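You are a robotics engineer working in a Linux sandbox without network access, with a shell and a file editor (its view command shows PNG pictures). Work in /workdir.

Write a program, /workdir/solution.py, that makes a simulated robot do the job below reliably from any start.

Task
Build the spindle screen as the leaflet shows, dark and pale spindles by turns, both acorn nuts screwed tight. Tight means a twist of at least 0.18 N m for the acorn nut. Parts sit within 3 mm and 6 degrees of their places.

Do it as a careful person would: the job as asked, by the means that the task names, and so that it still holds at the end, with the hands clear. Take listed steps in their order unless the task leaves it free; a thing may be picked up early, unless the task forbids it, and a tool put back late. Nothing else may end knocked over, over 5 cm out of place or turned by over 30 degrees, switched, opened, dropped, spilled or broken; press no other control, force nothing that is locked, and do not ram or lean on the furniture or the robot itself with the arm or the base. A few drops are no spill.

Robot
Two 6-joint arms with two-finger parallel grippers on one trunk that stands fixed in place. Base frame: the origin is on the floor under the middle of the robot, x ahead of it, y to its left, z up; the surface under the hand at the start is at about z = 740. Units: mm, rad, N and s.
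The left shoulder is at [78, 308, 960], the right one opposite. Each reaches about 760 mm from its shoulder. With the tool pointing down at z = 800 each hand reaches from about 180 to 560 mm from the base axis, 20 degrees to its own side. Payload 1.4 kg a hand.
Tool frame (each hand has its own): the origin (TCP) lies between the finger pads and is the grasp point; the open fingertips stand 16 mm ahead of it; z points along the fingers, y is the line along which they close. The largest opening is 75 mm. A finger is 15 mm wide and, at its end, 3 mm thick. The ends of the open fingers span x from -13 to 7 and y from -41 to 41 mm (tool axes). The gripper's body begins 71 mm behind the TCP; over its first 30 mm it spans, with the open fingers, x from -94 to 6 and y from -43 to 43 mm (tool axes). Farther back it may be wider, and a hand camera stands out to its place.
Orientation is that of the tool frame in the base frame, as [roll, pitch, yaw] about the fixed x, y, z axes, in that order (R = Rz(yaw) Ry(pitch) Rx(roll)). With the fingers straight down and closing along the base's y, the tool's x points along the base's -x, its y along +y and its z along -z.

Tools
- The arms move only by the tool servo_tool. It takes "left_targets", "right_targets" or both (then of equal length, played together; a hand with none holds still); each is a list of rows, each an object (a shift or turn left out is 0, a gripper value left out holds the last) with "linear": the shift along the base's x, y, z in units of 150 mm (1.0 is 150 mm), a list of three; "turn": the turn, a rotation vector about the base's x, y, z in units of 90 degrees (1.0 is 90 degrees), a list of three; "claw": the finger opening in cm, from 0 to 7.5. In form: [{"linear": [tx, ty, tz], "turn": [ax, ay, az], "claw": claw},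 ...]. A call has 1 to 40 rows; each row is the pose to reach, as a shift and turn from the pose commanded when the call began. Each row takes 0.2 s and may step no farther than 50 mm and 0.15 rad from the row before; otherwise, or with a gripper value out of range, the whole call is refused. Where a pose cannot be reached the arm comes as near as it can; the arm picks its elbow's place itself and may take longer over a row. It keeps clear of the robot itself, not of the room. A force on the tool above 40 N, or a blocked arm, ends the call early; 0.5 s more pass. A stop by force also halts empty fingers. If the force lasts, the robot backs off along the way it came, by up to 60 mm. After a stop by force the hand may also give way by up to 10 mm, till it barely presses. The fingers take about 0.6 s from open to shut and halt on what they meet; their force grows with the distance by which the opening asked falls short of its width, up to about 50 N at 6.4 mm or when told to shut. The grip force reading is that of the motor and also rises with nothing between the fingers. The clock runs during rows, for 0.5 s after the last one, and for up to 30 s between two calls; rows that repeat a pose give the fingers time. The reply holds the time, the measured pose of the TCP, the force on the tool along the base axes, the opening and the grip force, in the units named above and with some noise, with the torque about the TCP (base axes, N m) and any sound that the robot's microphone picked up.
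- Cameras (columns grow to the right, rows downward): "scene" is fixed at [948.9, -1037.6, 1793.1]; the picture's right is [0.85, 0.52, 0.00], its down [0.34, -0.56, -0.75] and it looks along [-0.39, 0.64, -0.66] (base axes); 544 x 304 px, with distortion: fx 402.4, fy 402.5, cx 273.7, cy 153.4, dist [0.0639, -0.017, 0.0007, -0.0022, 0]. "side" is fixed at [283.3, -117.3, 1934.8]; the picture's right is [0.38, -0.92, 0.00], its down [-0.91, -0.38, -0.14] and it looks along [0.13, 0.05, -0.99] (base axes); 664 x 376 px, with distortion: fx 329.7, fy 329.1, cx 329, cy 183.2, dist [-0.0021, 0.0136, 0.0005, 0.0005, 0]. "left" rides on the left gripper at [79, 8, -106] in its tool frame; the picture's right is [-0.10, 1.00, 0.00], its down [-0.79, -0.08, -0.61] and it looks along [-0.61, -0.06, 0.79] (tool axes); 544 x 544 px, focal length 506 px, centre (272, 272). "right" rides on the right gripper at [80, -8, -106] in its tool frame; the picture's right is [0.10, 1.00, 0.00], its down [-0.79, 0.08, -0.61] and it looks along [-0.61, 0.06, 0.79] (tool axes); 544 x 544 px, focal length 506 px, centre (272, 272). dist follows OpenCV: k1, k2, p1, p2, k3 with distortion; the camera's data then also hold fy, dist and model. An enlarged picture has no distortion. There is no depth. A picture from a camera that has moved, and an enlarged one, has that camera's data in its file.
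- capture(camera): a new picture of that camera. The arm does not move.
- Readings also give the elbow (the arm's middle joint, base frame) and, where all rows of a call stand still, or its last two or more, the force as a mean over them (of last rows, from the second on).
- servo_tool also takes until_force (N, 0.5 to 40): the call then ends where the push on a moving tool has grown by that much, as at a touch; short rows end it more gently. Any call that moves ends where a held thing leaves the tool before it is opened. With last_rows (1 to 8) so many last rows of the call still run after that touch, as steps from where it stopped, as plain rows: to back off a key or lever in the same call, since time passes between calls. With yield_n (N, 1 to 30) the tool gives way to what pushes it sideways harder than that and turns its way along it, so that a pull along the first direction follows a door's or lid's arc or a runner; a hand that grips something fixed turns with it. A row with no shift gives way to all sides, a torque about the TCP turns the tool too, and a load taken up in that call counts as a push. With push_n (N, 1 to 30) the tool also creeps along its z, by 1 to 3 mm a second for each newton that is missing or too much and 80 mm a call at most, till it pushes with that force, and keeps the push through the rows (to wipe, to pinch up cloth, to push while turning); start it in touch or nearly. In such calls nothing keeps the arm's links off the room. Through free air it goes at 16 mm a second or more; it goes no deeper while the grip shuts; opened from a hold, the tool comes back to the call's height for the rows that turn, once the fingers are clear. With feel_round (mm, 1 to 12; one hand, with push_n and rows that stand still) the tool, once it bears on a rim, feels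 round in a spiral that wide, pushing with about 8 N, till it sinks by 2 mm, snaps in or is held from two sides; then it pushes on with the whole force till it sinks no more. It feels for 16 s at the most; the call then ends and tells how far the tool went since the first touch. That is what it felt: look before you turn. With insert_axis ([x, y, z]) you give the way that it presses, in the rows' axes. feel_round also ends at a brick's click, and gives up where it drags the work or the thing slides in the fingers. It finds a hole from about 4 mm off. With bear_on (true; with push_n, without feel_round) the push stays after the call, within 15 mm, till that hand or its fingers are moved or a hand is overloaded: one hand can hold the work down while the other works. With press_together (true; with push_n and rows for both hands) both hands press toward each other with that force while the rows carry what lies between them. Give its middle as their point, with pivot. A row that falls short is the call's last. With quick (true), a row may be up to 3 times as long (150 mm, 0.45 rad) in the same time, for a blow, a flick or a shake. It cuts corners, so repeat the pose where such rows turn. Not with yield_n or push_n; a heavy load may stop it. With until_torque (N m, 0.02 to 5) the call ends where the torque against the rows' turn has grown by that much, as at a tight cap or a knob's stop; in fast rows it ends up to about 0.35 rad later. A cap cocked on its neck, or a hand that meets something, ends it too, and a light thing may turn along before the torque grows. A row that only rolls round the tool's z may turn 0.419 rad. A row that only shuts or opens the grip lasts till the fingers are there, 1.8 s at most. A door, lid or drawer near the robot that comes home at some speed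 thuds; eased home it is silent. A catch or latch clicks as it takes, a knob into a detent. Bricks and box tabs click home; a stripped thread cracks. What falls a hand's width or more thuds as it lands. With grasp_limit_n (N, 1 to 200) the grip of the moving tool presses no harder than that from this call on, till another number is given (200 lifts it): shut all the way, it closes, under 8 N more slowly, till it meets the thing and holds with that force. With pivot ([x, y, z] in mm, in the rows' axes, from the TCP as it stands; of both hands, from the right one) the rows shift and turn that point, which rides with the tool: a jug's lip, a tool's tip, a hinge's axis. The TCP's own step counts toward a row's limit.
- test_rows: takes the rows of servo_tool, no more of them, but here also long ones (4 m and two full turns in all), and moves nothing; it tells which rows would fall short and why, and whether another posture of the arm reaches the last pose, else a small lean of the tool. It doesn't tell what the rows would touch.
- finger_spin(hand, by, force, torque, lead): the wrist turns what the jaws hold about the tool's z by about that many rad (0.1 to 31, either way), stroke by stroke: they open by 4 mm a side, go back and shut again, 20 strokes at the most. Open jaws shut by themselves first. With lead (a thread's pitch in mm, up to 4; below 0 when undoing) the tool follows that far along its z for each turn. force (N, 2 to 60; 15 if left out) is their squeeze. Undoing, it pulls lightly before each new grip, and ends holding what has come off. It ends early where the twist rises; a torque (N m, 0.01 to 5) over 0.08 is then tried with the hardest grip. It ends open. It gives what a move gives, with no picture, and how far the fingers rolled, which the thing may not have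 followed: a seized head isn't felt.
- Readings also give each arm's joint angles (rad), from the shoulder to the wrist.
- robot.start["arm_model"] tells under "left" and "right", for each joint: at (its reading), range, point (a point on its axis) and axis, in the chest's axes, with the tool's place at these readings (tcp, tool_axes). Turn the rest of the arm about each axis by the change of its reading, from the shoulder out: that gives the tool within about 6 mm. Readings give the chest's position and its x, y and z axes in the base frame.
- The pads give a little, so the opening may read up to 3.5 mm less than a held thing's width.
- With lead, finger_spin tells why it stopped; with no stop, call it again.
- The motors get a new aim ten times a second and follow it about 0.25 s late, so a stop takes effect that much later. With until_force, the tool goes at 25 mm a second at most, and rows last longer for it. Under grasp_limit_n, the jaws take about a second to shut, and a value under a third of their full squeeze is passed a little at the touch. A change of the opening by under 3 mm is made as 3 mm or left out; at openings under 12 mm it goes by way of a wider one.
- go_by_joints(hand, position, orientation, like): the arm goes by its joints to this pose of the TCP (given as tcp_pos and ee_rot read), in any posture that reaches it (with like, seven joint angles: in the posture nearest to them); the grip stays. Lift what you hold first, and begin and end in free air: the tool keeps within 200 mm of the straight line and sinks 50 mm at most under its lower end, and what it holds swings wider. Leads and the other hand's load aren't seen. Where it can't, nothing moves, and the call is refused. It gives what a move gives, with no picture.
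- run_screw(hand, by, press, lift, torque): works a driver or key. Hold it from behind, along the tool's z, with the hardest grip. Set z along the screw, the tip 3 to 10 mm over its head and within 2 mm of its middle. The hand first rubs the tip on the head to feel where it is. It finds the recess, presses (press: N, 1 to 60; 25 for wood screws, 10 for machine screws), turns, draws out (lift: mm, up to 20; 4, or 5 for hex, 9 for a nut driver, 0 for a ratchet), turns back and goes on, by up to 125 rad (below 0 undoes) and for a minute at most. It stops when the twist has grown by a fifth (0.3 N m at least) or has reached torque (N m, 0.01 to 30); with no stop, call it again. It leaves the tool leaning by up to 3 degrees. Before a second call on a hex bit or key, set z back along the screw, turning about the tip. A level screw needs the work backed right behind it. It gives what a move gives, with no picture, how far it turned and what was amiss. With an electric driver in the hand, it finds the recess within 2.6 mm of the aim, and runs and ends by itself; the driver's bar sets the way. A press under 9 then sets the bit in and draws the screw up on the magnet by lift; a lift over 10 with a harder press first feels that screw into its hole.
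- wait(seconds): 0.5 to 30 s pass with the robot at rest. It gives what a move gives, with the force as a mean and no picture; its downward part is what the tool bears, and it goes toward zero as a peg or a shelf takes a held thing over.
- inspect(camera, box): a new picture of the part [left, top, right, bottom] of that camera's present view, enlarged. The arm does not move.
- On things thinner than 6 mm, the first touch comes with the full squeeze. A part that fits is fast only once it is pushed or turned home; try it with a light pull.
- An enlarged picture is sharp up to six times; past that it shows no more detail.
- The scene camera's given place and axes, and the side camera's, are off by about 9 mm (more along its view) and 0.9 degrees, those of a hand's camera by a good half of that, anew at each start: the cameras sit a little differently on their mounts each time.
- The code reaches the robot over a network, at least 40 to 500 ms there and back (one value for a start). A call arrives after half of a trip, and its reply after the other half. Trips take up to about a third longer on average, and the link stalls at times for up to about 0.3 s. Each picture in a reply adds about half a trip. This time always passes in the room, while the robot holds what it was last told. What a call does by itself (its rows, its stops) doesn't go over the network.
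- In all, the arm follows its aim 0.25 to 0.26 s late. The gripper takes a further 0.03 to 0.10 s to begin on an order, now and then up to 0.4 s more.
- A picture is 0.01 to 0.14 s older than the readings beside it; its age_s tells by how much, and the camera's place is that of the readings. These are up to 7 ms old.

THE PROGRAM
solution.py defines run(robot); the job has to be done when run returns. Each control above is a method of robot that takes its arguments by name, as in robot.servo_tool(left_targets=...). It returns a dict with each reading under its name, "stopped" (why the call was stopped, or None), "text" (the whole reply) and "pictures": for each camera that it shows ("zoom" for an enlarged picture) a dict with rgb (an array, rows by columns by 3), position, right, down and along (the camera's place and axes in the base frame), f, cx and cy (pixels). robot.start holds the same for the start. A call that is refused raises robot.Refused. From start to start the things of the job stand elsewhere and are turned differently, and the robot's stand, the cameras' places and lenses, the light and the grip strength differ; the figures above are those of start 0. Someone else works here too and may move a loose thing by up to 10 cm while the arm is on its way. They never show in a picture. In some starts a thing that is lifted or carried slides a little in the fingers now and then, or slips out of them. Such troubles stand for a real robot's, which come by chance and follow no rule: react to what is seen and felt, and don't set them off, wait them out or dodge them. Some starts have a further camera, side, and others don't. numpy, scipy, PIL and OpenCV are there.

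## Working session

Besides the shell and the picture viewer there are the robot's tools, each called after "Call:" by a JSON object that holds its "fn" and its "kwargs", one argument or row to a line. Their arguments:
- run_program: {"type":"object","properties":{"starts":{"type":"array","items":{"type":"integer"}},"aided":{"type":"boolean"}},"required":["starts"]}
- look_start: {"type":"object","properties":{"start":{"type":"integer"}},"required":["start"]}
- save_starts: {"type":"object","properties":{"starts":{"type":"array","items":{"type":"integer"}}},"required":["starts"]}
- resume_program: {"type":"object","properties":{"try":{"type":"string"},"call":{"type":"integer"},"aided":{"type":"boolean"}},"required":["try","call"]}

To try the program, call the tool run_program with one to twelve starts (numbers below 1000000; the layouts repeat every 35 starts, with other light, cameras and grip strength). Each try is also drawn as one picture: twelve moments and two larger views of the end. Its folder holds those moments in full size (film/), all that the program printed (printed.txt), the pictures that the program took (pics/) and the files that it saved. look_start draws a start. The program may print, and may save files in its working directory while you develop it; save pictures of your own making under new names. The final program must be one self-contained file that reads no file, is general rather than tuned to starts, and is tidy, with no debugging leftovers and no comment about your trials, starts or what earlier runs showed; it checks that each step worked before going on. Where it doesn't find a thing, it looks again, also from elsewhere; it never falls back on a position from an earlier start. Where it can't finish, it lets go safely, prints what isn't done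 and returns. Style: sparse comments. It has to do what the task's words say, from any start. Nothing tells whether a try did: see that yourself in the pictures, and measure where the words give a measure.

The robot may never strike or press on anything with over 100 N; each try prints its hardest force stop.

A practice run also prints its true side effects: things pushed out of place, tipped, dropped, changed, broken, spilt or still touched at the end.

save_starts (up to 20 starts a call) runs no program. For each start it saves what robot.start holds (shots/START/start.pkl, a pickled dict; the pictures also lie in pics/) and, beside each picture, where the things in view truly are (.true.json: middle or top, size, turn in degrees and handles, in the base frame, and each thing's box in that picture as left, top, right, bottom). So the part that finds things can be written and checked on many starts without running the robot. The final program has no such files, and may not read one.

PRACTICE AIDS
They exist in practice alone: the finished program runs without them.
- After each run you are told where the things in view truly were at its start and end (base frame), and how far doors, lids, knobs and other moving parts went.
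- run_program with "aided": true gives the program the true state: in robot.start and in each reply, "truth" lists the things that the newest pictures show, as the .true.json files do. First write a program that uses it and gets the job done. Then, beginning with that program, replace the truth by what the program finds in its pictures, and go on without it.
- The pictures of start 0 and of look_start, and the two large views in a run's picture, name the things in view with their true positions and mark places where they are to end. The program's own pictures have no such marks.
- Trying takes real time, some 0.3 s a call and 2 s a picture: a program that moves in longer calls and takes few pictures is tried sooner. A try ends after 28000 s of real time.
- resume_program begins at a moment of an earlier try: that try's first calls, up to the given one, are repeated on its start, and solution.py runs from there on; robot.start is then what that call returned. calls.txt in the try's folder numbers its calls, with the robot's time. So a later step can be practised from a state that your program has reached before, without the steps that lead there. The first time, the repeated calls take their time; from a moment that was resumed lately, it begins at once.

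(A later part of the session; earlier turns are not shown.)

```bash
cd /workdir; cat dev/src/2_arm.py dev/src/3_vision.py
```

```text
# ---------------------------------------------------------------- arms

# From each joint to the next, the joints' axes and their ranges.
LINKS = np.array([(0, 0, 0), (20, 0, 0), (0, 0, 264), (-60, 0, 245), (0, 0, 74), (0, 0, 0), (44, 0, 166.4)])
AXES = np.eye(3)[[2, 1, 1, 1, 0, 2]]
LOWEST = np.array([-2.5, -1.53, 0.03, -1.536, -1.53, -2.06])
HIGHEST = np.array([2.5, 2.05, 3.04, 1.536, 1.53, 2.06])

# One finger, with y counted from its pad, and the edges of it that the hand's camera sees.
FINGER = np.array([(6.19, 0, 16), (6.65, 2.74, 16.94), (6.64, 7.65, -11.1), (6.6, 24.59, -51.69),
                   (-17.03, 0, 2.18), (-4.4, 0, 16), (-57.28, 2.75, -42.03), (6.19, 0, -58), (-70, 0, -58),
                   (-70, 25, -58), (6.6, 25, -58), (-4.4, 2.74, 16.5)])
FINGER_EDGES = [(1, 2, 0.15, 0.85, 8), (2, 3, 0.1, 0.7, 12), (0, 1, 0.3, 0.7, 2), (5, 4, 0.3, 0.8, 3), (4, 6, 0.1, 0.9, 12)]
PAD_MIDDLE = np.array([-2.5, 0, 7.5])
PALM = Box((-94, -46, -101), (7, 46, -57))
HAND_BALLS = np.array([(-44, 0, z, 33) for z in (-115, -140, -166)] + [(x, 0, -116, 12) for x in range(0, 71, 14)])


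class Joints(Frame):
    """The arm's chain; its errors are offsets of the joints and their give under gravity."""

    def __init__(self, belief, base):
        super().__init__(belief, base, pose(), DEG * np.array([0.3, 0.5, 0.7, 3, 0.7, 1.5, 0.04, 0.08, 0.2, 0.25]))
        self.errors = DEG * np.array([0, 0, 0, 0, 0, 0, 0.04, 0.1, 0.4, 0.5])
        self.q, self.load = np.zeros(6), 0.0

    @staticmethod
    def chain(q):
        """The six joints' frames and the tool's, along the first axis."""
        turns = Rotation.from_rotvec((q[..., None] * AXES).reshape(-1, 3)).as_matrix()
        frames = np.tile(np.eye(4), q.shape[:-1] + (7, 1, 1))
        frames[..., :3, 3], frames[..., :6, :3, :3] = LINKS, turns.reshape(q.shape + (3, 3))
        return np.array(list(itertools.accumulate(np.moveaxis(frames, -3, 0), np.matmul)))

    @staticmethod
    def solve(T):
        """Joint angles for tool poses, how many mm of stretch are to spare, and balls round the links."""
        R = T[..., :3, :3]
        wrist = T[..., :3, 3] - R @ LINKS[6]
        swing = np.arctan2(wrist[..., 1], wrist[..., 0])
        c, s = np.cos(swing)[..., None], np.sin(swing)[..., None]
        radial, across = c * R[..., 0, :] + s * R[..., 1, :], c * R[..., 1, :] - s * R[..., 0, :]
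        pitch = np.arctan2(radial[..., 2], R[..., 2, 2]) % (2 * np.pi)
        r = np.hypot(wrist[..., 0], wrist[..., 1]) - LINKS[1, 0] - LINKS[4, 2] * np.sin(pitch)
        z = wrist[..., 2] - LINKS[4, 2] * np.cos(pitch)
        upper, fore = LINKS[2, 2], norm(LINKS[3])
        bend = np.arccos(np.clip((r * r + z * z - upper ** 2 - fore ** 2) / (2 * upper * fore), -1, 1))
        shoulder = np.arctan2(r, z) - np.arctan2(fore * np.sin(bend), upper + fore * np.cos(bend))
        elbow = bend - np.arctan2(LINKS[3, 0], LINKS[3, 2])
        q = np.stack([swing, shoulder, elbow, pitch - shoulder - elbow, -np.arcsin(np.clip(across[..., 2], -1, 1)),
                      np.arctan2(across[..., 0], across[..., 1])], -1)
        top = upper * np.stack([np.sin(shoulder), np.cos(shoulder)])
        end = np.stack([r, z])
        motor = end + LINKS[4, 2] * np.stack([np.sin(pitch), np.cos(pitch)]) - 62 * np.stack([np.cos(pitch), -np.sin(pitch)])
        spots = [t * top for t in (0.2, 0.4, 0.6, 0.8)] + [top + t * (end - top) for t in np.linspace(0, 1, 7)] + [motor]
        out, up = np.moveaxis(np.array(spots), 0, -1)
        out = out + LINKS[1, 0]
        return q, upper + fore - np.hypot(r, z), np.stack([out * c, out * s, up, np.full_like(up, 40)], -1)

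    def error_map(self, q):
        F = self.chain(q)
        p = F[:, :3, 3]
        weights = [(1, (p[1] + p[2]) / 2, 12), (2, (p[2] + p[3]) / 2, 12), (3, p[4], 4),
                   (5, apply(F[6], (-45, 0, -100)), 10), (5, p[6], self.load)]
        M = np.eye(6, 10)
        for j in range(1, 5):
            moment = sum(np.cross(at - p[j], -newtons * UP) for link, at, newtons in weights if link >= j)
            M[j, 5 + j] = moment @ F[j, :3, :3] @ AXES[j] / 1000
        return M

    def nudge(self, delta):
        self.errors = self.errors + delta
        self.T = self.chain(self.q + self.map @ self.errors)[6]

    def follow(self, q):
        self.q, self.map = q, self.error_map(q)
        self.nudge(0)

    def own_twists(self):
        F = self.parent.world() @ self.chain(self.q + self.map @ self.errors)[:6]
        axes = np.einsum("jab,jb->ja", F[:, :3, :3], AXES)
        return np.c_[np.cross(F[:, :3, 3], axes), axes].T @ self.map


class Arm(Frame):
    """The true tool frame. Its own error is what the chain's model misses; that fades as it moves."""

    WANDER = spread(0.5, 0.5, 0.12, 0.15)

    def __init__(self, belief, name, start):
        self.name, self.side = name, 1 if name == "left" else -1
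        points = np.array(start["arm_model"][name]["point"]) + start["chest position"]
        self.foot = pose((points[0, 0], points[0, 1], points[1, 2]))
        self.base = Frame(belief, None, self.foot, [15, 4, 6, 0.2 * DEG, 0.8 * DEG, 0.2 * DEG])
        self.joints = Joints(belief, self.base)
        super().__init__(belief, self.joints, pose(), self.WANDER)
        self.reading, self.opening, self.held, self.calibrated = None, None, None, False
        self.update(start)
        self.command, self.lag, self.free_twists, self.trail = self.reading, np.zeros(6), [0.1], []
        self.mount = inv(self.reading) @ camera_pose(start["pictures"][name])
        self.camera = Frame(belief, self, self.mount, spread(4, 10, 0.5, 0.5))
        self.balls = np.vstack([HAND_BALLS, np.r_[apply(self.mount, (0, 0, -14)), 18]])

    def update(self, reply):
        opening = reply[self.name + "_opening"]
        if opening != self.opening:
            self.opening, self.fingers = opening, fingers_at(opening)
        self.force, self.twist = np.array(reply[self.name + "_wrist_force"]), reply[self.name + "_moment"][2]
        self.squeeze = reply[self.name + "_gripper_force"]
        R = Rotation.from_euler("xyz", reply[self.name + "_ee_rot"]).as_matrix()
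        self.read(pose(reply[self.name + "_tcp_pos"], R))

    def read(self, T):
        if self.reading is not None:
            keep = np.exp(-way(self.reading, T) / 25)
            self.T = pose(keep * self.T[:3, 3], rot(keep * rotvec(self.T[:3, :3])))
            self.belief.P[self.slots] *= keep
            self.belief.P[:, self.slots] *= keep
            self.loosen(self.WANDER * np.sqrt(1 - keep ** 2))
        self.reading = T
        self.joints.follow(Joints.solve(inv(self.foot) @ T)[0])

    def reading_for(self, T):
        """What the readings say when the tool is truly at T."""
        q = self.posture(T @ inv(self.T))
        errors = self.joints.error_map(q.reshape(-1, 6).mean(0)) @ self.joints.errors
        return self.foot @ Joints.chain(q - errors)[6]

    def reach(self, T):
        """About how many mm the poses lie inside the arm's reach, and the links' balls there."""
        q, spare, balls = Joints.solve(inv(self.base.T) @ T)
        q = q - self.joints.map @ self.joints.errors
        balls[..., :3] = apply(self.base.T, balls[..., :3])
        return np.minimum(spare - 4, 200 * np.minimum(q - LOWEST, HIGHEST - q).min(-1)), balls

    def within_limits(self, command):
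        q = Joints.solve(inv(self.foot) @ command)[0]
        allowed = np.clip(q, LOWEST + 0.012, HIGHEST - 0.012)
        return command if (q == allowed).all() else self.foot @ Joints.chain(allowed)[6]

    def posture(self, T):
        return Joints.solve(inv(self.base.T) @ T)[0]

    def sweep(self, a, b):
        """Tool poses along a straight way through joint space."""
        probes = self.base.T @ Joints.chain(np.linspace(a, b, 5))[6]
        count = int(max(map(way, probes, probes[1:])) / 5) + 2
        return list(self.base.T @ Joints.chain(np.linspace(a, b, count)[1:])[6])

    def bearing(self, p):
        return np.arctan2(p[1] - self.foot[1, 3], p[0] - self.foot[0, 3])

    def hand_balls(self, poses):
        return np.dstack([apply(poses, self.balls[:, :3]), np.tile(self.balls[:, 3], (len(poses), 1))])

    def link_balls(self, T, margin=0.0):
        return np.vstack([self.reach(T)[1] + (0, 0, 0, margin), self.hand_balls(T[None])[0]])

    def cloud(self):
        ends = np.vstack([PALM.points] + [finger.points for finger in self.fingers])
        return np.vstack([self.link_balls(self.world(), 28), np.c_[apply(self.world(), ends), np.full(len(ends), 20)]])


def fingers_at(opening):
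    """Each finger as two convex pieces, tip and root."""
    pieces = []
    for side in (1, -1):
        points = (FINGER + (0, opening / 2, 0)) * (1, side, 1)
        knee = np.array([(-29, side * opening / 2, -11.1), (-29, side * (opening / 2 + 7.65), -11.1),
                         (6.19, side * opening / 2, -11.1), points[2]])
        pieces += [Hull(np.vstack([points[[0, 1, 4, 5, 11]], knee])), Hull(np.vstack([points[[3, 6, 7, 8, 9, 10]], knee]))]
    return pieces


SHUT_FINGERS = fingers_at(0)


def camera_pose(picture):
    u, _, v = np.linalg.svd(np.array([picture["right"], picture["down"], picture["along"]], float).T)
    return pose(picture["position"], u @ v)


# ---------------------------------------------------------------- pictures

class View:
    """A picture together with the frame of the camera that took it."""

    def __init__(self, name, picture, camera):
        self.name, self.camera, self.rgb = name, camera, picture["rgb"]
        self.f, self.centre = picture["f"], np.array([picture["cx"], picture["cy"]])
        self.size = np.array(self.rgb.shape[1::-1])
        self.light = cv2.GaussianBlur((self.rgb.astype(np.float32) / 255) ** 2.2, (0, 0), 0.7)
        self.maps, self.colours = {}, None

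    def eye(self):
        return self.camera.world()[:3, 3]

    def project(self, X):
        C = apply(inv(self.camera.world()), X)
        depth = np.maximum(C[..., 2], 1e-3)
        return C[..., :2] / depth[..., None] * self.f + self.centre, depth

    def covers(self, X, border=4):
        u, depth = self.project(X)
        return (depth > 20) & (u > border).all(-1) & (u < self.size - border).all(-1)

    def flow(self, X):
        """Pixel motion of points for a twist of their body."""
        u, depth = self.project(X)
        J = np.concatenate([np.tile(self.f * np.eye(2), (len(X), 1, 1)), (self.centre - u)[:, :, None]], 2)
        J = J / depth[:, None, None] @ self.camera.world()[:3, :3].T
        return np.concatenate([J, np.cross(X[:, None], J)], 2)

    def edges(self, u, normal, width):
        """Offset along the normal to the likeliest edge near each pixel, and that edge's strength."""
        reach = int(2 * width.max() + 1)
        k = np.arange(-reach - 0.5, reach + 0.75, 0.5)
        line = 0
        for aside in (-1.2, 0, 1.2):
            xy = (u - 0.5 + aside * normal[:, ::-1] * (-1, 1))[:, None] + k[:, None] * normal[:, None]
            line = line + cv2.remap(self.light, xy.astype(np.float32), None, cv2.INTER_CUBIC,
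                                    borderMode=cv2.BORDER_REPLICATE) / 3
        level = 1.8 * (np.maximum(line, 0).mean((1, 2)) + 0.004) ** 0.55
        G, k = contrast(line[:, 2:] - line[:, :-2]) / level[:, None], k[1:-1]
        peak = np.zeros(G.shape, bool)
        peak[:, 1:-1] = (G[:, 1:-1] >= G[:, 2:]) & (G[:, 1:-1] > G[:, :-2])
        merit = peak * G / (G + 0.02) * np.exp(-0.5 * (k / width[:, None]) ** 2)
        i, j = np.arange(len(u)), np.clip(merit.argmax(1), 1, len(k) - 2)
        a, b, c = G[i, j - 1], G[i, j], G[i, j + 1]
        return k[j] + 0.5 * np.clip(0.5 * (a - c) / (a - 2 * b + c - 1e-9), -1, 1), peak[i, j] * b

    def edge_maps(self, blur):
        """For eight directions, how much each pixel looks like an edge across that direction."""
        if blur not in self.maps:
            image = cv2.GaussianBlur(self.light, (0, 0), 0.8) ** 0.35
            gx, gy = (cv2.Sobel(image, cv2.CV_32F, a, 1 - a) / 8 for a in (1, 0))
            G = np.array([contrast(float(np.cos(a)) * gx + float(np.sin(a)) * gy) for a in np.arange(8) * np.pi / 8])
            G = G / (G + 0.02)
            self.maps[blur] = np.array([np.pad(cv2.GaussianBlur(g, (0, 0), blur), 1) for g in G - 0.8 * np.roll(G, 4, 0)])
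        return self.maps[blur]

    def tints(self, X):
        """Log red/green, log green/blue and brightness where a grid of points shows."""
        image = cv2.GaussianBlur(self.rgb.astype(np.float32), (0, 0), 0.7) + 4
        u = np.clip(self.project(X)[0] - 0.5, -9, 9999).astype(np.float32)
        r, g, b = cv2.split(cv2.remap(image, u, None, cv2.INTER_LINEAR, borderMode=cv2.BORDER_REPLICATE))
        return np.log(r / g), np.log(g / b), g


def contrast(change):
    grey = change.mean(-1)
    return np.sqrt(grey ** 2 + 6 * ((change - grey[..., None]) ** 2).mean(-1))


class Grid:
    """Cells over the table top, as seen from above."""

    CELL = 3.0
    ORIGIN = np.array([90.0, -720.0])
    SHAPE = (270, 480)

    @classmethod
    def points(cls, height):
        xy = np.moveaxis(np.indices(cls.SHAPE), 0, -1) * cls.CELL + cls.ORIGIN
        return np.dstack([xy, np.full(cls.SHAPE, TABLE + height)])

    @classmethod
    def cells(cls, X):
        return np.round((X[..., :2] - cls.ORIGIN) / cls.CELL).astype(int)

    @staticmethod
    def fill(image, cells, value=1):
        return cv2.fillConvexPoly(image, cv2.convexHull(np.int32(cells[:, ::-1])), value)

    @classmethod
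    def cover(cls, shapes):
        mask = np.zeros(cls.SHAPE, np.uint8)
        for points in shapes:
            cls.fill(mask, cls.cells(points))
        return mask > 0

    @classmethod
    def distance(cls, mask):
        return cls.CELL * np.minimum(cv2.distanceTransform(np.uint8(mask == 0), cv2.DIST_L2, 5), 999)

    @classmethod
    def grown(cls, mask, mm):
        return cls.distance(mask) <= mm

    @classmethod
    def read(cls, image, X):
        return image[tuple(np.moveaxis(np.clip(cls.cells(X), 0, np.subtract(cls.SHAPE, 1)), -1, 0))]


class Vision:
    GOOD = 0.42
    LEVEL = 11.0

    def __init__(self, belief, arms, bodies):
        self.belief, self.arms, self.bodies = belief, arms, bodies
        self.random = np.random.default_rng(0)
        self.table_tint = {}

    def hidden(self, view, X, bodies=()):
        eye = view.eye()
        hidden = TRUNK.platform.hides(X, eye)
        for frame, solids in [(b, b.solids) for b in bodies] + [(a, a.fingers + [PALM]) for a in self.arms]:
            back = inv(frame.world())
            local, local_eye = apply(back, X), apply(back, eye)
            for solid in solids:
                hidden |= solid.hides(local, local_eye)
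        depth = norm(X - eye, axis=1)
        ray = (X - eye) / depth[:, None]
        for arm in self.arms:
            for ball in arm.link_balls(arm.world()) if view.camera.parent is not arm else ():
                along = ray @ (ball[:3] - eye)
                hidden |= (along > 0) & (along < depth) & (((ball[:3] - eye) ** 2).sum() - along ** 2 < (ball[3] + 8) ** 2)
        return hidden

    def outlines(self, view, bodies, screened=True):
        """For each body in view: points of its outline in its own frame, and their normals in the picture."""
        eye, rows, near = view.eye(), [], []
        for body in self.bodies if screened else bodies:
            W = body.world()
            if not body.present() or not view.covers(apply(W, np.vstack([body.points, body.balls[:, :3]])), -150).any():
                continue
            near.append(body)
            step = np.clip(10 * norm(W[:3, 3] - eye) / view.f, 3, 14)
            for shape in body.solids + body.rims if body in bodies else ():
                for X, D, N in shape.outline(apply(inv(W), eye), step):
                    rows.append(np.c_[X, apply(W, X), D @ W[:3, :3].T, N @ W[:3, :3].T, np.full(len(X), len(near) - 1)])
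        rows = np.vstack(rows + [np.zeros((0, 13))])
        rows = rows[view.covers(rows[:, 3:6])]
        if screened and len(rows):
            X = rows[:, 3:6]
            rows = rows[~self.hidden(view, X + 0.4 * rows[:, 9:12] + 0.5 * unit(eye - X), near)]
        along = view.project(rows[:, 3:6] + 0.1 * rows[:, 6:9])[0] - view.project(rows[:, 3:6])[0]
        normal = unit(along[:, ::-1] * (1, -1))
        return {body: (rows[k, :3], normal[k]) for i, body in enumerate(near) if (k := rows[:, 12] == i).sum() >= 6}

    def align(self, view, outlines, P):
        """Random search over the few ways in which these outlines may be far off, as P has it."""
        X = np.vstack([apply(body.world(), local) for body, (local, _) in outlines.items()])
        normal = np.vstack([n for _, n in outlines.values()])
        owner = np.repeat(np.arange(len(outlines)), [len(n) for _, n in outlines.values()])
        k = self.random.permutation(len(X))[:300]
        A = np.array([body.twists() - view.camera.twists() for body in outlines])
        G = (view.flow(X[k]) @ A[owner[k]]).reshape(2 * len(k), -1)
        variance, modes = np.linalg.eigh(G @ P @ G.T) if len(k) < 60 else self.main_modes(G, P)
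        keep = np.flatnonzero(variance > 1.8 ** 2 * len(k))[::-1][:6]
        if not len(keep):
            return np.zeros(len(P)), P
        modes, size = modes[:, keep], np.sqrt(variance[keep])
        pixels = size / np.sqrt(len(k))
        u = view.project(X[k])[0]
        direction = np.round(np.arctan2(normal[k, 1], normal[k, 0]) / (np.pi / 8)).astype(int) % 8
        z = 1.3 * self.random.normal(size=(int(np.clip(30 * np.prod(pixels / 1.5), 300, 9000)), len(keep)))
        for blur, stride in ((3.0, 3.0), (3.0, 2.0), (1.2, 1.2), (1.2, 0.6), (1.2, 0.0)):
            v = np.clip(u + (z @ (modes * size).T).reshape(len(z), -1, 2) + 1, 0, view.size + 1).astype(int)
            merit = view.edge_maps(blur)[direction, v[..., 1], v[..., 0]].mean(1) - 0.002 * (z * z).sum(1)
            best = z[np.argsort(-merit)[:25]]
            z = np.vstack([best, np.repeat(best, 40, 0) + self.random.normal(size=(1000, len(keep))) * stride / pixels])
        gain = P @ G.T @ modes / size
        return gain @ best[0], P - gain * (1 - (1.5 / pixels) ** 2) @ gain.T

    @staticmethod
    def main_modes(G, P):
        Q, R = np.linalg.qr(G)
        variance, modes = np.linalg.eigh(R @ P @ R.T)
        return variance, Q @ modes

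    def fit(self, view, bodies, first_guess=None, screened=True):
        """Fits the bodies' outlines to the picture. Gives each one's match, and the surprise in it."""
        belief = self.belief
        moved, P = np.zeros(len(belief.P)), belief.P if first_guess is None else first_guess
        outlines = self.outlines(view, bodies, screened)
        standing = [body for body in outlines if not any(body.parent is arm for arm in self.arms)]
        for group in [standing, standing] + [[body] for body in outlines]:
            if any(self.blur(view, body, outlines[body][0], P) > 3 for body in group if body in outlines):
                delta, narrowed = self.align(view, {body: outlines[body] for body in group if body in outlines}, P)
                belief.nudge(delta)
                moved = moved + delta
                P = narrowed + (0.02 * P if group is standing else 0)
                if group is standing:
                    outlines = self.outlines(view, bodies, screened)
        match, surprise = {}, 0.0
        for k, width in enumerate((4, 3, 2.2, 1.6, 1.2, 1, 1)):
            if k in (0, 4):
                outlines = self.outlines(view, bodies, screened)
            information, pull, match = np.zeros(P.shape), np.zeros(len(P)), {}
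            for body, (local, normal) in outlines.items():
                X, A = apply(body.world(), local), body.twists() - view.camera.twists()
                u, depth = view.project(X)
                rough = np.hypot(0.8, 0.12 * view.f / depth)
                offset, strength = view.edges(u, normal, np.hypot(width, 0.5 * rough))
                weight = strength / (strength + 0.02) / (1 + (offset / (0.55 * width)) ** 2) / rough ** 2
                weight *= min(1.0, 80 / len(X)) / width
                H = np.einsum("ni,nij->nj", normal, view.flow(X))
                normal_matrix = H.T @ (weight[:, None] * H)
                information += A.T @ normal_matrix @ A
                pull += A.T @ (H.T @ (weight * offset) + normal_matrix @ A @ moved)
                match[body] = np.mean((np.abs(offset) < rough) * np.clip(strength / 0.015 - 0.4, 0, 1)), len(X)
            P = belief.posterior(information)
            belief.nudge(P @ pull - moved)
            moved = P @ pull
            surprise = moved @ (pull - information @ moved)
        belief.P = P
        return match, surprise

    @staticmethod
    def blur(view, body, local, P):
        H = view.flow(apply(body.world(), local[::4])).reshape(-1, 6)
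        A = body.twists() - view.camera.twists()
        return np.sqrt(2 * np.mean((H @ (A @ P @ A.T) * H).sum(1)))

    def colours(self, view):
        """What each cell of the table looks like, as masks."""
        if view.colours is None or way(view.colours[0], view.camera.world()) > 2:
            view.colours = view.camera.world(), self.classify(view)
        return view.colours[1]

    def classify(self, view):
        X = Grid.points(self.LEVEL)
        seen = view.covers(X, 1)
        seen[seen] = ~self.hidden(view, X[seen])
        a, b, level = view.tints(X)
        if view.name not in self.table_tint:
            k = seen & (X[..., 0] > 250) & (level > 45)
            counts, *bins = np.histogram2d(a[k], b[k], 70, [(-0.7, 0.7)] * 2)
            i, j = np.unravel_index(cv2.GaussianBlur(counts, (0, 0), 1).argmax(), counts.shape)
            k &= np.hypot(a - bins[0][i] - 0.01, b - bins[1][j] - 0.01) < 0.06
            self.table_tint[view.name] = [np.median(c[k]) for c in (a, b, level)]
        a0, b0, level0 = self.table_tint[view.name]
        a, b = a - a0, b - b0
        table = seen & (np.abs(a + b) < 0.2) & (np.abs(a - b) < 0.2)
        red = seen & (a > 0.36) & (a > 0.2 + 0.42 * b)
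        yellow = seen & ~red & (b > 0.42) & (a > 0.15)
        bright = seen & ~(table | red | yellow) & (level > 0.4 * level0)
        return {"table": table, "red": red, "yellow": yellow, "bright": bright}

    def shadow(self, view, X):
        """Where points seem to lie on the level that the search looks at."""
        eye = view.eye()
        return eye + (X - eye) * ((TABLE + self.LEVEL - eye[2]) / np.minimum(X[:, 2] - eye[2], -20))[:, None]

    def search(self, view, colours, body, top, near=None):
        """Best place of a standing body by colour: its merit, its pose, and how sure that is."""
        X = Grid.points(0)
        allowed = Grid.grown(top, 6) if near is None else norm(X - near[:3, 3], axis=2) < 135
        taken = Grid.cover(self.shadow(view, apply(other.world(), solid.points))
                           for other in self.bodies if other is not body and other.present() for solid in other.solids)
        taken = Grid.grown(taken, 3) & ~colours["table"]
        free = ~taken & Grid.grown(top, 25)
        red, yellow, bright = (np.float32(colours[name] & free) for name in ("red", "yellow", "bright"))
        table, seen = np.float32(colours["table"]), np.float32(sum(colours.values()) > 0)
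        likeness = {"red": red - 0.5 * yellow - 0.5 * bright, "yellow": yellow + 0.3 * red - 0.3 * bright,
                    "bright": bright + 0.5 * (yellow - red)}
        layers = [likeness[name] - table - 0.5 * seen * ~free for name, _ in body.patches]
        layers.append(table - red - yellow + 0.5 * seen * ~free * (1 - table))
        hits = np.argwhere((likeness[body.patches[0][0]] > 0.5) & Grid.grown(allowed, np.abs(body.points).max()))
        if len(hits) < 12:
            return 0.0, pose(), np.zeros(3)
        half = int(np.hypot(*body.points[:, :2].max(0)) / Grid.CELL) + 18
        lo, hi = np.maximum(hits.min(0) - half // 2, 0), hits.max(0) + half // 2
        crop = np.s_[lo[0]:hi[0], lo[1]:hi[1]]
        middle = X[tuple(np.median(hits, 0).astype(int))][:2] if near is None else near[:2, 3]
        round_body = isinstance(body.solids[0], Lathe)
        yaws = np.arange(0, 180, 2.5) * DEG if near is None else yaw_of(near) + np.arange(-45, 46, 2.5) * DEG
        yaws = yaws[:1] if round_body else yaws
        merits = []
        for yaw in yaws:
            stencil = np.zeros((2 * half + 1,) * 2, np.uint8)
            for k, (_, points) in enumerate(body.patches):
                shape = self.shadow(view, apply(flat(*middle, yaw), points))[:, :2] - middle
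                Grid.fill(stencil, np.round(shape / Grid.CELL) + half, k + 1)
            core = stencil * ~Grid.grown(stencil == 0, 4)
            parts = [core == k + 1 for k in range(len(body.patches))] + [Grid.grown(stencil, 14) & ~Grid.grown(stencil, 4)]
            shares = [0.55 / len(body.patches)] * len(body.patches) + [0.45]
            merit = 0
            for layer, part, share in zip(layers, parts, shares):
                fits, shown = (cv2.filter2D(np.float32(image[crop]), -1, np.float32(part / max(part.sum(), 1)),
                                            borderType=cv2.BORDER_CONSTANT) for image in (layer, seen))
                merit = merit + share * fits * (0.7 / np.maximum(shown, 0.35) + 0.3)
            merits.append(merit)
        merits = np.where(allowed[crop], merits, -1)
        k, i, j = np.nonzero(merits >= merits.max() - 0.015)
        close = np.c_[X[crop][i, j, :2], yaws[k]]
        best = close[merits[k, i, j].argmax()]
        T = flat(*best)
        off = np.c_[(close[:, :2] - best[:2]) @ T[:2, :2], wrap(close[:, 2] - best[2], np.pi)]
        off = off[np.hypot(off[:, 0], off[:, 1]) < np.abs(body.points).max()]
        return merits.max(), T, np.hypot(np.sqrt((off ** 2).mean(0)), (4, 4, (15 if round_body else 1.5) * DEG))
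```

```bash
cd /workdir; cat dev/src/4_world.py dev/src/5_motion.py
```

```text
class World(Vision):
    """The kit's parts, and how pictures find and follow them."""

    STANDING = spread(40, 0.05, 0.03, 10)
    SEATED = spread(0.25, 0.3, 1.0, 0)
    ON_ITS_SIDE = pose((-14, 0, 13), rot((0, np.pi / 2, 0)))
    failures = 0

    def __init__(self, start):
        belief = Belief()
        arms = [Arm(belief, name, start) for name in ("left", "right")]
        self.cameras = {name: Frame(belief, None, camera_pose(picture), spread(8, 14, 0.8, 0.8))
                        for name, picture in start["pictures"].items() if name in ("scene", "side")}
        self.plinth, self.pierced, self.inlaid = make_plinth(belief), make_rail(belief, False), make_rail(belief, True)
        self.racks = {shade: make_rack(belief, shade) for shade in SPINDLE_HALF}
        self.nuts = [make_nut(belief) for _ in range(2)]
        self.loose = [self.plinth, self.pierced, self.inlaid, *self.racks.values(), *self.nuts]
        self.spindles = []
        for (shade, rack), (x, y) in itertools.product(self.racks.items(), SLOTS):
            self.spindles.append(make_spindle(belief, shade))
            self.spindles[-1].put(rack, pose((x, y, PIN)), self.SEATED)
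        super().__init__(belief, arms, self.loose + self.spindles)
        self.bare = np.zeros(Grid.SHAPE, bool)

    def riders(self, body):
        return [other for other in self.bodies if other.parent is body and other.known]

    def family(self, body):
        return [body] + [kin for rider in self.riders(body) for kin in self.family(rider)]

    def pooled(self, match, body):
        """The match of a body together with all that stands on it, and how many points that rests on."""
        rows = np.array([match[kin] for kin in self.family(body) if kin in match] + [(0, 1e-6)])
        return np.average(rows[:, 0], weights=np.minimum(rows[:, 1], 60)), rows[:, 1].sum()

    def calibrate_camera(self, arm, view):
        """Places a hand's camera by the fingers that it sees."""
        hulls = [Hull((FINGER + (0, arm.opening / 2, 0)) * (1, side, 1), FINGER_EDGES) for side in (1, -1)]
        fingers = Body(self.belief, "fingers", hulls)
        fingers.put(arm, pose(), np.zeros(6))
        saved = self.belief.save()
        if self.fit(view, [fingers], screened=False)[0].get(fingers, (0,))[0] < 0.75:
            self.belief.restore(saved)
            return False
        return True

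    def unsettle(self, body, shift, turn):
        """A held part may slide between the pads and swivel about their middle, but hardly move across them."""
        x, y, z, middle = inv(body.T)[:3].T
        ways = np.array([np.r_[shift * x, 0, 0, 0], np.r_[shift * z, 0, 0, 0], turn * DEG * np.r_[np.cross(middle, y), y]])
        self.belief.P[np.ix_(body.slots, body.slots)] += ways.T @ ways

    def study(self, view):
        """Updates the belief from a picture. Gives, for each body in view, whether it was there."""
        belief = self.belief
        for body in self.bodies:
            if body.present():
                body.loosen(spread(0.05, 0, 0, 0.02) if body.parent is None else
                            spread(0.15, 0.15, 0.2, 0.1) if body.parent in self.arms else spread(0.02, 0.02, 0.1, 0))
        saved = belief.save()
        match, surprise = self.fit(view, self.bodies)
        poor = [body for body, (merit, _) in match.items() if merit < self.least_match(body)]
        if not poor and surprise < 45:
            return dict.fromkeys(match, True)
        belief.restore(saved)
        if surprise >= 45:
            for body in match:
                body.loosen(spread(3, 0, 0, 0.7) if body.parent is None else
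                            spread(0.7, 0.7, 1, 0.5) if body.parent in self.arms else spread(0.2, 1, 1.5, 0))
                if body.parent in self.arms:
                    self.unsettle(body, 1.5, 2)
            if view.camera.parent is not None:
                view.camera.parent.loosen(2 * Arm.WANDER)
        gone = [body for body in self.loose + self.spindles if body.parent is None and body.known
                and self.pooled(match, body)[0] < self.least_match(body) and self.pooled(match, body)[1] > 1]
        rest = [body for body in match if body not in poor and body.root() not in gone]
        there = dict.fromkeys(match, False)
        there.update(self.verdicts(self.fit(view, rest)[0]))
        for body in gone:
            if self.pooled(match, body)[1] >= 12:
                there.update(self.refit(view, body, spread(4, 0, 0, 1.2)) or self.find(view, body, body.T))
        for body in poor:
            if body.parent is None:
                there[body] |= body not in gone
            elif not there[body] and (body.root() not in gone or there.get(body.root())):
                there.update(self.refit(view, body, spread(1.5, 1.5, 2.5, 1.5) if body.parent in self.arms else spread(0.3, 3, 2, 0)))
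        for rack in self.racks.values():
            seen = [there[spindle] for spindle in self.riders(rack) if spindle in there]
            if there.get(rack) and len(seen) > 2 and np.mean(seen) < 0.5:
                there.update(self.find(view, rack, rack.T))
        return there

    def may_have_fallen(self, body):
        return self.failures > 0 and body in self.nuts and body.parent is None

    def least_match(self, body):
        """A nut on its side still looks much like an upright one."""
        return self.GOOD + 0.15 * self.may_have_fallen(body)

    def verdicts(self, match):
        return {body: merit >= self.GOOD for body, (merit, _) in match.items()}

    def refit(self, view, body, sd):
        saved = self.belief.save()
        body.loosen(sd)
        if body.parent in self.arms:
            self.unsettle(body, 5, 8)
        match = self.fit(view, self.family(body))[0]
        if self.pooled(match, body)[0] >= self.GOOD + 0.15:
            return {**self.verdicts(match), body: True}
        self.belief.restore(saved)
        return {}

    def table_top(self, colours=None):
        """The table's outline, as far as it has been seen."""
        bare = np.uint8(self.bare if colours is None else self.bare | colours["table"])
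        _, labels, stats, _ = cv2.connectedComponentsWithStats(cv2.morphologyEx(bare, cv2.MORPH_OPEN, np.ones((15, 15))))
        area = np.r_[0, stats[1:, cv2.CC_STAT_AREA]]
        cells = np.argwhere((area > 0.15 * area.max())[labels])
        return Grid.fill(np.zeros(Grid.SHAPE, np.uint8), cells) > 0 if len(cells) else bare > 0

    def find(self, view, body, near=None):
        """Looks for a standing body, anywhere or around its last place. Gives what was then matched."""
        saved, best = self.belief.save(), (self.GOOD + (0.16 if body is self.pierced else 0.08), None, {})
        body.known = False
        colours = self.colours(view)
        merit, T, sd = self.search(view, colours, body, self.table_top(colours), near)
        is_rack = body in self.racks.values()
        # With nothing else to mistake it for, a poorer likeness will do.
        unmistakable = near is not None or body is self.inlaid or sum(not other.known for other in self.loose) == 1
        likely = merit > (0.43 if unmistakable else 0.6) and sd[0] < 15
        if body in (self.pierced, self.inlaid):
            likely = likely and self.rail_at(view, colours, T) is body
        if is_rack and likely and near is None and all(len(self.riders(rack)) == 7 for rack in self.racks.values()):
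            body = self.racks[self.shade_at(view, colours, T)]
        if likely and not body.known:
            places = [T, T @ flat(0, 0, np.pi, 0)] if is_rack or self.riders(body) else [T]
            if self.may_have_fallen(body) and view.name not in self.cameras:
                places += [T @ flat(0, 0, yaw * DEG, 0) @ self.ON_ITS_SIDE for yaw in range(0, 360, 30)]
            for place in places:
                self.belief.restore(saved)
                body.put(None, place, self.STANDING)
                B = np.linalg.solve(body.own_twists(), body.twists() - view.camera.twists())[body.axes()[[0, 1, 5]]]
                start = self.belief.posterior(B.T / sd ** 2 @ B)
                match = self.fit(view, self.family(body), start)[0]
                if body in match and match[body][0] >= self.GOOD:
                    worth = 0.5 * match[body][0] + 0.5 * np.mean([m for m, _ in match.values()])
                    former = saved[1][self.belief.frames.index(body)]["T"]
                    worth += -0.06 if body.fallen() else 0.03 * np.cos(yaw_of(body.T) - yaw_of(former))
                    if worth > best[0]:
                        best = worth, self.belief.save(), self.verdicts(match)
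        self.belief.restore(best[1] or saved)
        return best[2]

    def rail_at(self, view, colours, T):
        """The pierced rail shows bare wood along the middle of its top."""
        X = self.shadow(view, apply(T, [(x, y, RAIL_HEIGHT) for x in range(-135, 136, 5) for y in (-3, 0, 3)]))
        seen = Grid.read(sum(colours.values()) > 0, X)
        if seen.mean() < 0.15:
            return None
        return self.pierced if Grid.read(colours["red"], X)[seen].mean() > 0.5 else self.inlaid

    def shade_at(self, view, colours, T):
        """A rack with dark spindles shows patches of dark brown."""
        cells = Grid.cover([apply(T, corners((-95, -47, 0), (95, 47, 0)))])
        level = view.tints(Grid.points(self.LEVEL))[2]
        dark = colours["red"] & (level < 0.6 * np.median(level[cells & colours["yellow"]]))
        return "dark" if dark[cells].mean() > 0.05 else "pale"

    def explore(self, view):
        """Studies a picture, and searches all of it for the parts that are still missing."""
        there = self.study(view)
        for body in self.loose + list(self.racks.values()):
            if not body.known:
                there.update(self.find(view, body))
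        self.bare |= self.colours(view)["table"]
        return there
# ---------------------------------------------------------------- moving and looking

def gaps(poses, balls, parts, cloud, walls):
    """For each pose, the least gap from its balls and solid parts to a cloud of balls and to solid walls."""
    distance, nearest = cKDTree(cloud[:, :3]).query(balls[..., :3], 3)
    gap = (np.min([(distance - cloud[nearest, 3]).min(-1)] + [wall.distance(balls[..., :3]) for wall in walls], 0)
           - balls[..., 3]).min(1)
    for T, solid in parts:
        X = apply(poses @ T, solid.points)
        gap = np.min([gap] + [wall.distance(X).min(1) for wall in walls], 0)
        lo, hi = X.min(1), X.max(1)
        near = cloud[((cloud[:, :3] > lo.min(0) - 80) & (cloud[:, :3] < hi.max(0) + 80)).all(1)]
        pad = near[:, 3:] + 30
        k, j = np.nonzero(((near[:, :3] + pad > lo[:, None]) & (near[:, :3] - pad < hi[:, None])).all(2))
        if len(k):
            back = inv(poses @ T)[k]
            local = np.einsum("nab,nb->na", back[:, :3, :3], near[j, :3]) + back[:, :3, 3]
            np.minimum.at(gap, k, solid.distance(local) - near[j, 3])
    return gap


class Motion(World):
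    """Moves that keep clear of what the world holds, and pictures that keep it up to date."""

    def __init__(self, robot):
        super().__init__(robot.start)
        self.robot, self.dead_ends = robot, []
        self.sizes = {name: np.array(picture["rgb"].shape[1::-1]) for name, picture in robot.start["pictures"].items()}
        self.wide = {name: View(name, robot.start["pictures"][name], camera) for name, camera in self.cameras.items()}

    def other(self, arm):
        return self.arms[arm is self.arms[0]]

    def call(self, control, **arguments):
        reply = getattr(self.robot, control)(**arguments)
        for arm in self.arms:
            arm.update(reply)
        return reply

    def send(self, commands, claw=None, **options):
        """Plays commanded poses, one a row. Gives whether they all ran."""
        count = max(len(poses) for poses in commands.values())
        for first in range(0, count, 24):
            rows, last = {}, {}
            for arm, poses in commands.items():
                poses = [arm.within_limits(poses[min(k, len(poses) - 1)]) for k in range(first, min(first + 24, count))]
                changes = [difference(arm.command, T) for T in poses]
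                rows[arm.name + "_targets"] = [{"linear": list(c[:3] / 150), "turn": list(c[3:] / (np.pi / 2)),
                                                **({} if claw is None else {"claw": claw / 10})} for c in changes]
                last[arm] = poses[-1]
            reply = self.call("servo_tool", **rows, **options)
            halted = bool(reply["stopped"]) or "short by" in reply["text"]
            for arm in commands:
                arm.command = arm.reading if halted else last[arm]
            self.check_holds()
            if halted:
                return False
        return True

    def check_holds(self):
        for arm in self.arms:
            if arm.held and arm.opening < 4:
                body, arm.held = arm.held, None
                self.forget(body)
                self.claw([arm], 40)
                raise Trouble(f"the {body.name} slipped out of the fingers")

    def forget(self, body):
        body.place(None, body.world(), np.zeros(6))
        body.known = False

    def follow(self, paths, claw=None, step=22.0, free=True, **options):
        """Takes tools through true poses, in step. In free air, notes how far they rest from their commands."""
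        commands = {arm: [arm.command] for arm in paths}
        for stage in zip(*paths.values()):
            goals = {arm: shifted(arm.reading_for(T), arm.lag) for arm, T in zip(paths, stage)}
            count = int(max(way(commands[arm][-1], T) for arm, T in goals.items()) / step) + 1
            for arm, T in goals.items():
                commands[arm] += between(commands[arm][-1], T, count)
        done = self.send({arm: poses[claw is None:] + poses[-1:] for arm, poses in commands.items()}, claw, **options)
        for arm in paths if done and free else ():
            arm.lag = difference(arm.reading, arm.command)
        return done

    def nudge(self, arm, shift, step=8.0, **options):
        poses = line(arm.command, pose(shift) @ arm.command, step)
        return self.send({arm: poses + poses[-1:]}, **options)

    def claw(self, arms, opening, **options):
        self.send({arm: [arm.command] * 2 for arm in arms}, opening, **options)

    def steer(self, goals, point=(0, 0, 0), turn=(0, 0, 0), drop=False, **options):
        """Takes up part of the way to true poses; with friction in the joints, all of it would overshoot."""
        commands = {}
        for arm, goal in goals.items():
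            T = arm.world()
            lever = T[:3, :3] @ point
            shift = (apply(goal, point) - apply(T, point)) * (0.6, 0.6, 1 if drop else 0.7)
            spin = difference(T, goal)[3:] * turn
            poses = line(arm.command, shifted(arm.command, np.r_[shift - np.cross(spin, lever), spin]), 9)
            commands[arm] = poses + poses[-1:]
        return self.send(commands, **options)

    def settle(self, arm, goal, within=1.2, tries=5):
        for k in range(tries):
            off = difference(arm.world(), goal)
            askew = norm(off[3:]) > 1.2 * DEG
            if norm(off[:3]) < within and not askew or not self.steer({arm: goal}, turn=0.6 * askew):
                break
        return norm(difference(arm.world(), goal)[:3])

    def obstacles(self, arm, ignore=(), alone=False):
        clouds = [body.cloud() + (0, 0, 0, 10 * isinstance(body.parent, Arm)) for body in self.bodies
                  if body.present() and body.parent is not arm and body not in ignore]
        for body, height in [(self.plinth, ROD_TOP)] + [(rack, 90) for rack in self.racks.values()]:
            if not body.known:
                clouds.append(np.array([(x, y, TABLE + height - 25, 25) for x in range(330, 700, 30) for y in range(-570, 571, 30)]))
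        if not alone:
            clouds.append(self.other(arm).cloud() + (0, 0, 0, 8))
        return np.vstack(clouds + [TRUNK.cloud])

    def room(self, arm, poses, cloud, opening=None, load=None, floor=0.0):
        """For each tool pose, the least gap to anything and how far inside the arm's reach it lies."""
        poses = np.asarray(poses)
        reach, links = arm.reach(poses)
        hand = [(pose(), solid) for solid in (arm.fingers if opening is None else fingers_at(opening)) + [PALM]]
        carried = [(load.T, solid) for solid in load.solids] if load else []
        gap = gaps(poses, np.concatenate([links[:, 3:], arm.hand_balls(poses)], 1), hand + carried, cloud,
                   TRUNK.solids + [Box((-2000, -2000, 0), (2000, 2000, TABLE + floor))])
        # The robot keeps clear of its own body by its readings.
        near = poses[:, 0, 3] < 370
        if near.any():
            read = arm.reading_for(poses[near])
            gap[near] = np.minimum(gap[near], gaps(read, arm.hand_balls(read), hand, GUARD.cloud, GUARD.solids))
        # Poses like one that the arm has failed to get to are a last resort.
        for T in (T for owner, T in self.dead_ends if owner is arm):
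            radius = min(60, norm(arm.world()[:3, 3] - T[:3, 3]) - 2)
            like = (norm(poses[:, :3, 3] - T[:3, 3], axis=1) < radius) & ((poses * T)[:, :3, :3].sum((1, 2)) > 2.85)
            gap[like] = np.minimum(gap[like], 1.7)
        return np.minimum(gap, 25), reach

    def route(self, arm, goal, wanted=14.0):
        """A clear path: straight out from the start, through joint space, straight in to the goal."""
        start, cloud = arm.world(), self.obstacles(arm)
        (first, last), (start_reach, goal_reach) = self.room(arm, [start, goal], cloud, load=arm.held)
        least_reach = min(3, start_reach - 1, goal_reach - 1)

        def clear(path):
            if not path:
                return True
            gap, reach = self.room(arm, path, cloud, load=arm.held)
            p = np.array(path)[:, :3, 3]
            need = np.minimum(first + 0.12 * norm(p - start[:3, 3], axis=1),
                              last + 0.12 * norm(p - goal[:3, 3], axis=1))
            return (gap >= np.minimum(wanted, need - 2)).all() and (reach >= least_reach).all()

        def doors(T):
            ways = [raised(T, 25), backed(T, 45), raised(T, 60), backed(raised(T, 25), 70), raised(T, 110), backed(T, 130)]
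            paths = [line(T, end, 12) for end in ways]
            for k in range(8 if wanted < 10 else 0):
                aside = pose(rot(k * 45 * DEG * UP) @ (40, 0, 10)) @ T
                paths.append(line(T, aside, 12) + line(aside, raised(aside, 100), 12))
            return [[T]] + [[T] + path for path in paths if clear(path)]

        exits, entries = doors(start), doors(goal)
        pairs = sorted(itertools.product(exits, entries), key=lambda pair: len(pair[0]) + len(pair[1]))
        for k in range(len(pairs) + 150):
            out, back = pairs[k] if k < len(pairs) else pairs[self.random.integers(len(pairs))]
            postures = [arm.posture(out[-1]), arm.posture(back[-1])]
            if k >= len(pairs):
                via = np.average(postures, 0, self.random.uniform(0.1, 1, 2))
                via += self.random.normal((0, -0.2, -0.15, 0.1, 0, 0), (0.3, 0.25, 0.25, 0.3, 0.2, 0.3))
                postures.insert(1, np.clip(via, LOWEST + 0.1, HIGHEST - 0.1))
            middle = [T for a, b in zip(postures, postures[1:]) for T in arm.sweep(a, b)]
            if clear(middle[::3]) and clear(middle):
                return out[1:] + out[1:][-1:] + middle + back[:0:-1] + back[:1]
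        return None

    def try_travel(self, arm, goal, opening=None):
        """Goes to a pose, if there is a way. The fingers narrow before the way, and widen after it."""
        if opening is not None and opening < arm.opening - 3:
            self.claw([arm], opening)
        path = self.route(arm, goal)
        if path is None and not self.is_parked(self.other(arm)) and not self.other(arm).held:
            self.park(self.other(arm))
            path = self.route(arm, goal)
        path = path or self.route(arm, goal, 7.0)
        if path is None:
            note("NO WAY", arm.name, goal[:3, 3])
            self.dead_ends.append((arm, goal))
            return False
        arm.trail = arm.trail[-5:] + [[arm.world()] + path]
        self.go_along(arm, path)
        if opening is not None and opening > arm.opening + 3:
            self.claw([arm], opening)
        return True

    def travel(self, arm, goal, opening=None):
        if not self.try_travel(arm, goal, opening):
            raise Trouble(f"there is no clear way for the {arm.name} arm")

    def go_along(self, arm, path):
        """Follows a path, and backs off along it if stopped."""
        passed = [arm.world()] + path
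        if not self.follow({arm: path}):
            k = np.argmin([way(arm.world(), T) for T in passed])
            note("STOPPED", arm.name, k, len(path), arm.world()[:3, 3], np.degrees(arm.posture(arm.world())))
            self.dead_ends.append((arm, passed[min(k + 2, len(path))]))
            self.follow({arm: passed[max(k - 6, 0):k + 1][::-1]})
            raise Trouble(f"the {arm.name} arm was stopped on its way")

    @staticmethod
    def rest_pose(arm):
        return tool_pose((200, arm.side * 560, 1000), arm.side * 1.1, 0.2)

    def is_parked(self, arm):
        return norm(difference(arm.world(), self.rest_pose(arm))[:3]) < 60

    def park(self, arm):
        for _ in range(7):
            if self.is_parked(arm):
                return
            if not arm.held and arm.squeeze > 10 and arm.opening > 4:
                self.claw([arm], min(arm.opening + 18, 75))
            path = self.route(arm, self.rest_pose(arm)) or self.route(arm, self.rest_pose(arm), 5.0) or self.way_back(arm)
            if path is None:
                break
            self.go_along(arm, path)
        raise Trouble(f"the {arm.name} arm can't get clear")

    def way_back(self, arm):
        """The arm's last way in reverse, if that is still free."""
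        if arm.trail:
            path = line(arm.world(), arm.trail[-1][-1]) + arm.trail[-1][-2::-1]
            gap = self.room(arm, [arm.world()] + path, self.obstacles(arm), load=arm.held)[0]
            note("WAY BACK", arm.name, gap[0], gap.min())
            if gap.min() > min(gap[0], 0) - 2:
                arm.trail.pop()
                return path
        return None

    def stand_clear(self):
        """Parks the empty hands; one may have to go before the other can."""
        empty = [arm for arm in self.arms if not arm.held]
        for arm in empty:
            with suppress(Trouble):
                self.park(arm)
        for arm in empty:
            self.park(arm)

    def snap(self, arm):
        picture = self.robot.capture(camera=arm.name)["pictures"][arm.name]
        arm.read(camera_pose(picture) @ inv(arm.mount))
        return View(arm.name, picture, arm.camera)

    def zoom(self, name, points):
        u = self.wide[name].project(np.array(points, float))[0]
        lo, hi = np.clip(u.min(0), 0, self.sizes[name] - 20), np.clip(u.max(0), 20, self.sizes[name])
        picture = self.robot.inspect(camera=name, box=[int(v) for v in (*lo, *hi)])["pictures"]["zoom"]
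        return View(name, picture, self.cameras[name])

    def look(self, arm):
        view = self.snap(arm)
        if not arm.calibrated and arm.opening > 70:
            arm.calibrated = self.calibrate_camera(arm, view)
        return self.study(view) if all(body.known for body in self.bodies) else self.explore(view)

    def viewpoint(self, arm, point, distance, turn=0.0, slope=50.0, alone=False):
        """A tool pose whose camera sees the point, from about that far, that way round and that steeply."""
        ray = np.array([-np.sin(30 * DEG), 0, np.cos(30 * DEG)])
        poses, costs = [], []
        for far, swing, lean in itertools.product((1, 1.2, 1.45, 1.8, 2.3), range(-100, 101, 20), range(-20, 51, 10)):
            T = tool_pose((0, 0, 0), arm.bearing(point) + swing * DEG, lean * DEG)
            T[:3, 3] = point - T[:3, :3] @ (far * distance * ray + arm.mount[:3, 3])
            poses.append(T)
            costs.append(3 * np.log(far) + abs(swing - turn) / 40 + abs(60 - lean - slope) / 25)
        poses, costs = np.array(poses), np.array(costs)
        k = arm.reach(poses)[0] > 12
        k &= ~TRUNK.platform.hides(apply(poses, arm.mount[None, :3, 3])[:, 0], point - (20, 0, 0))
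        gap = self.room(arm, poses[k], self.obstacles(arm, alone=alone), 75, arm.held)[0] if k.any() else [0]
        return poses[k][np.argmin(costs[k] + 100 * (gap < 22))] if max(gap) >= 22 else None

    def look_at(self, arm, point, distance=260.0, turn=0.0, slope=50.0):
        for _ in range(0 if arm.held else 3):
            T = self.viewpoint(arm, point, distance, turn, slope, alone=not self.other(arm).held)
            if T is None:
                break
            if self.room(arm, [T], self.obstacles(arm), 75)[0][0] < 20:
                self.park(self.other(arm))
            if self.try_travel(arm, T, 75):
                return self.look(arm)
        return {}
```

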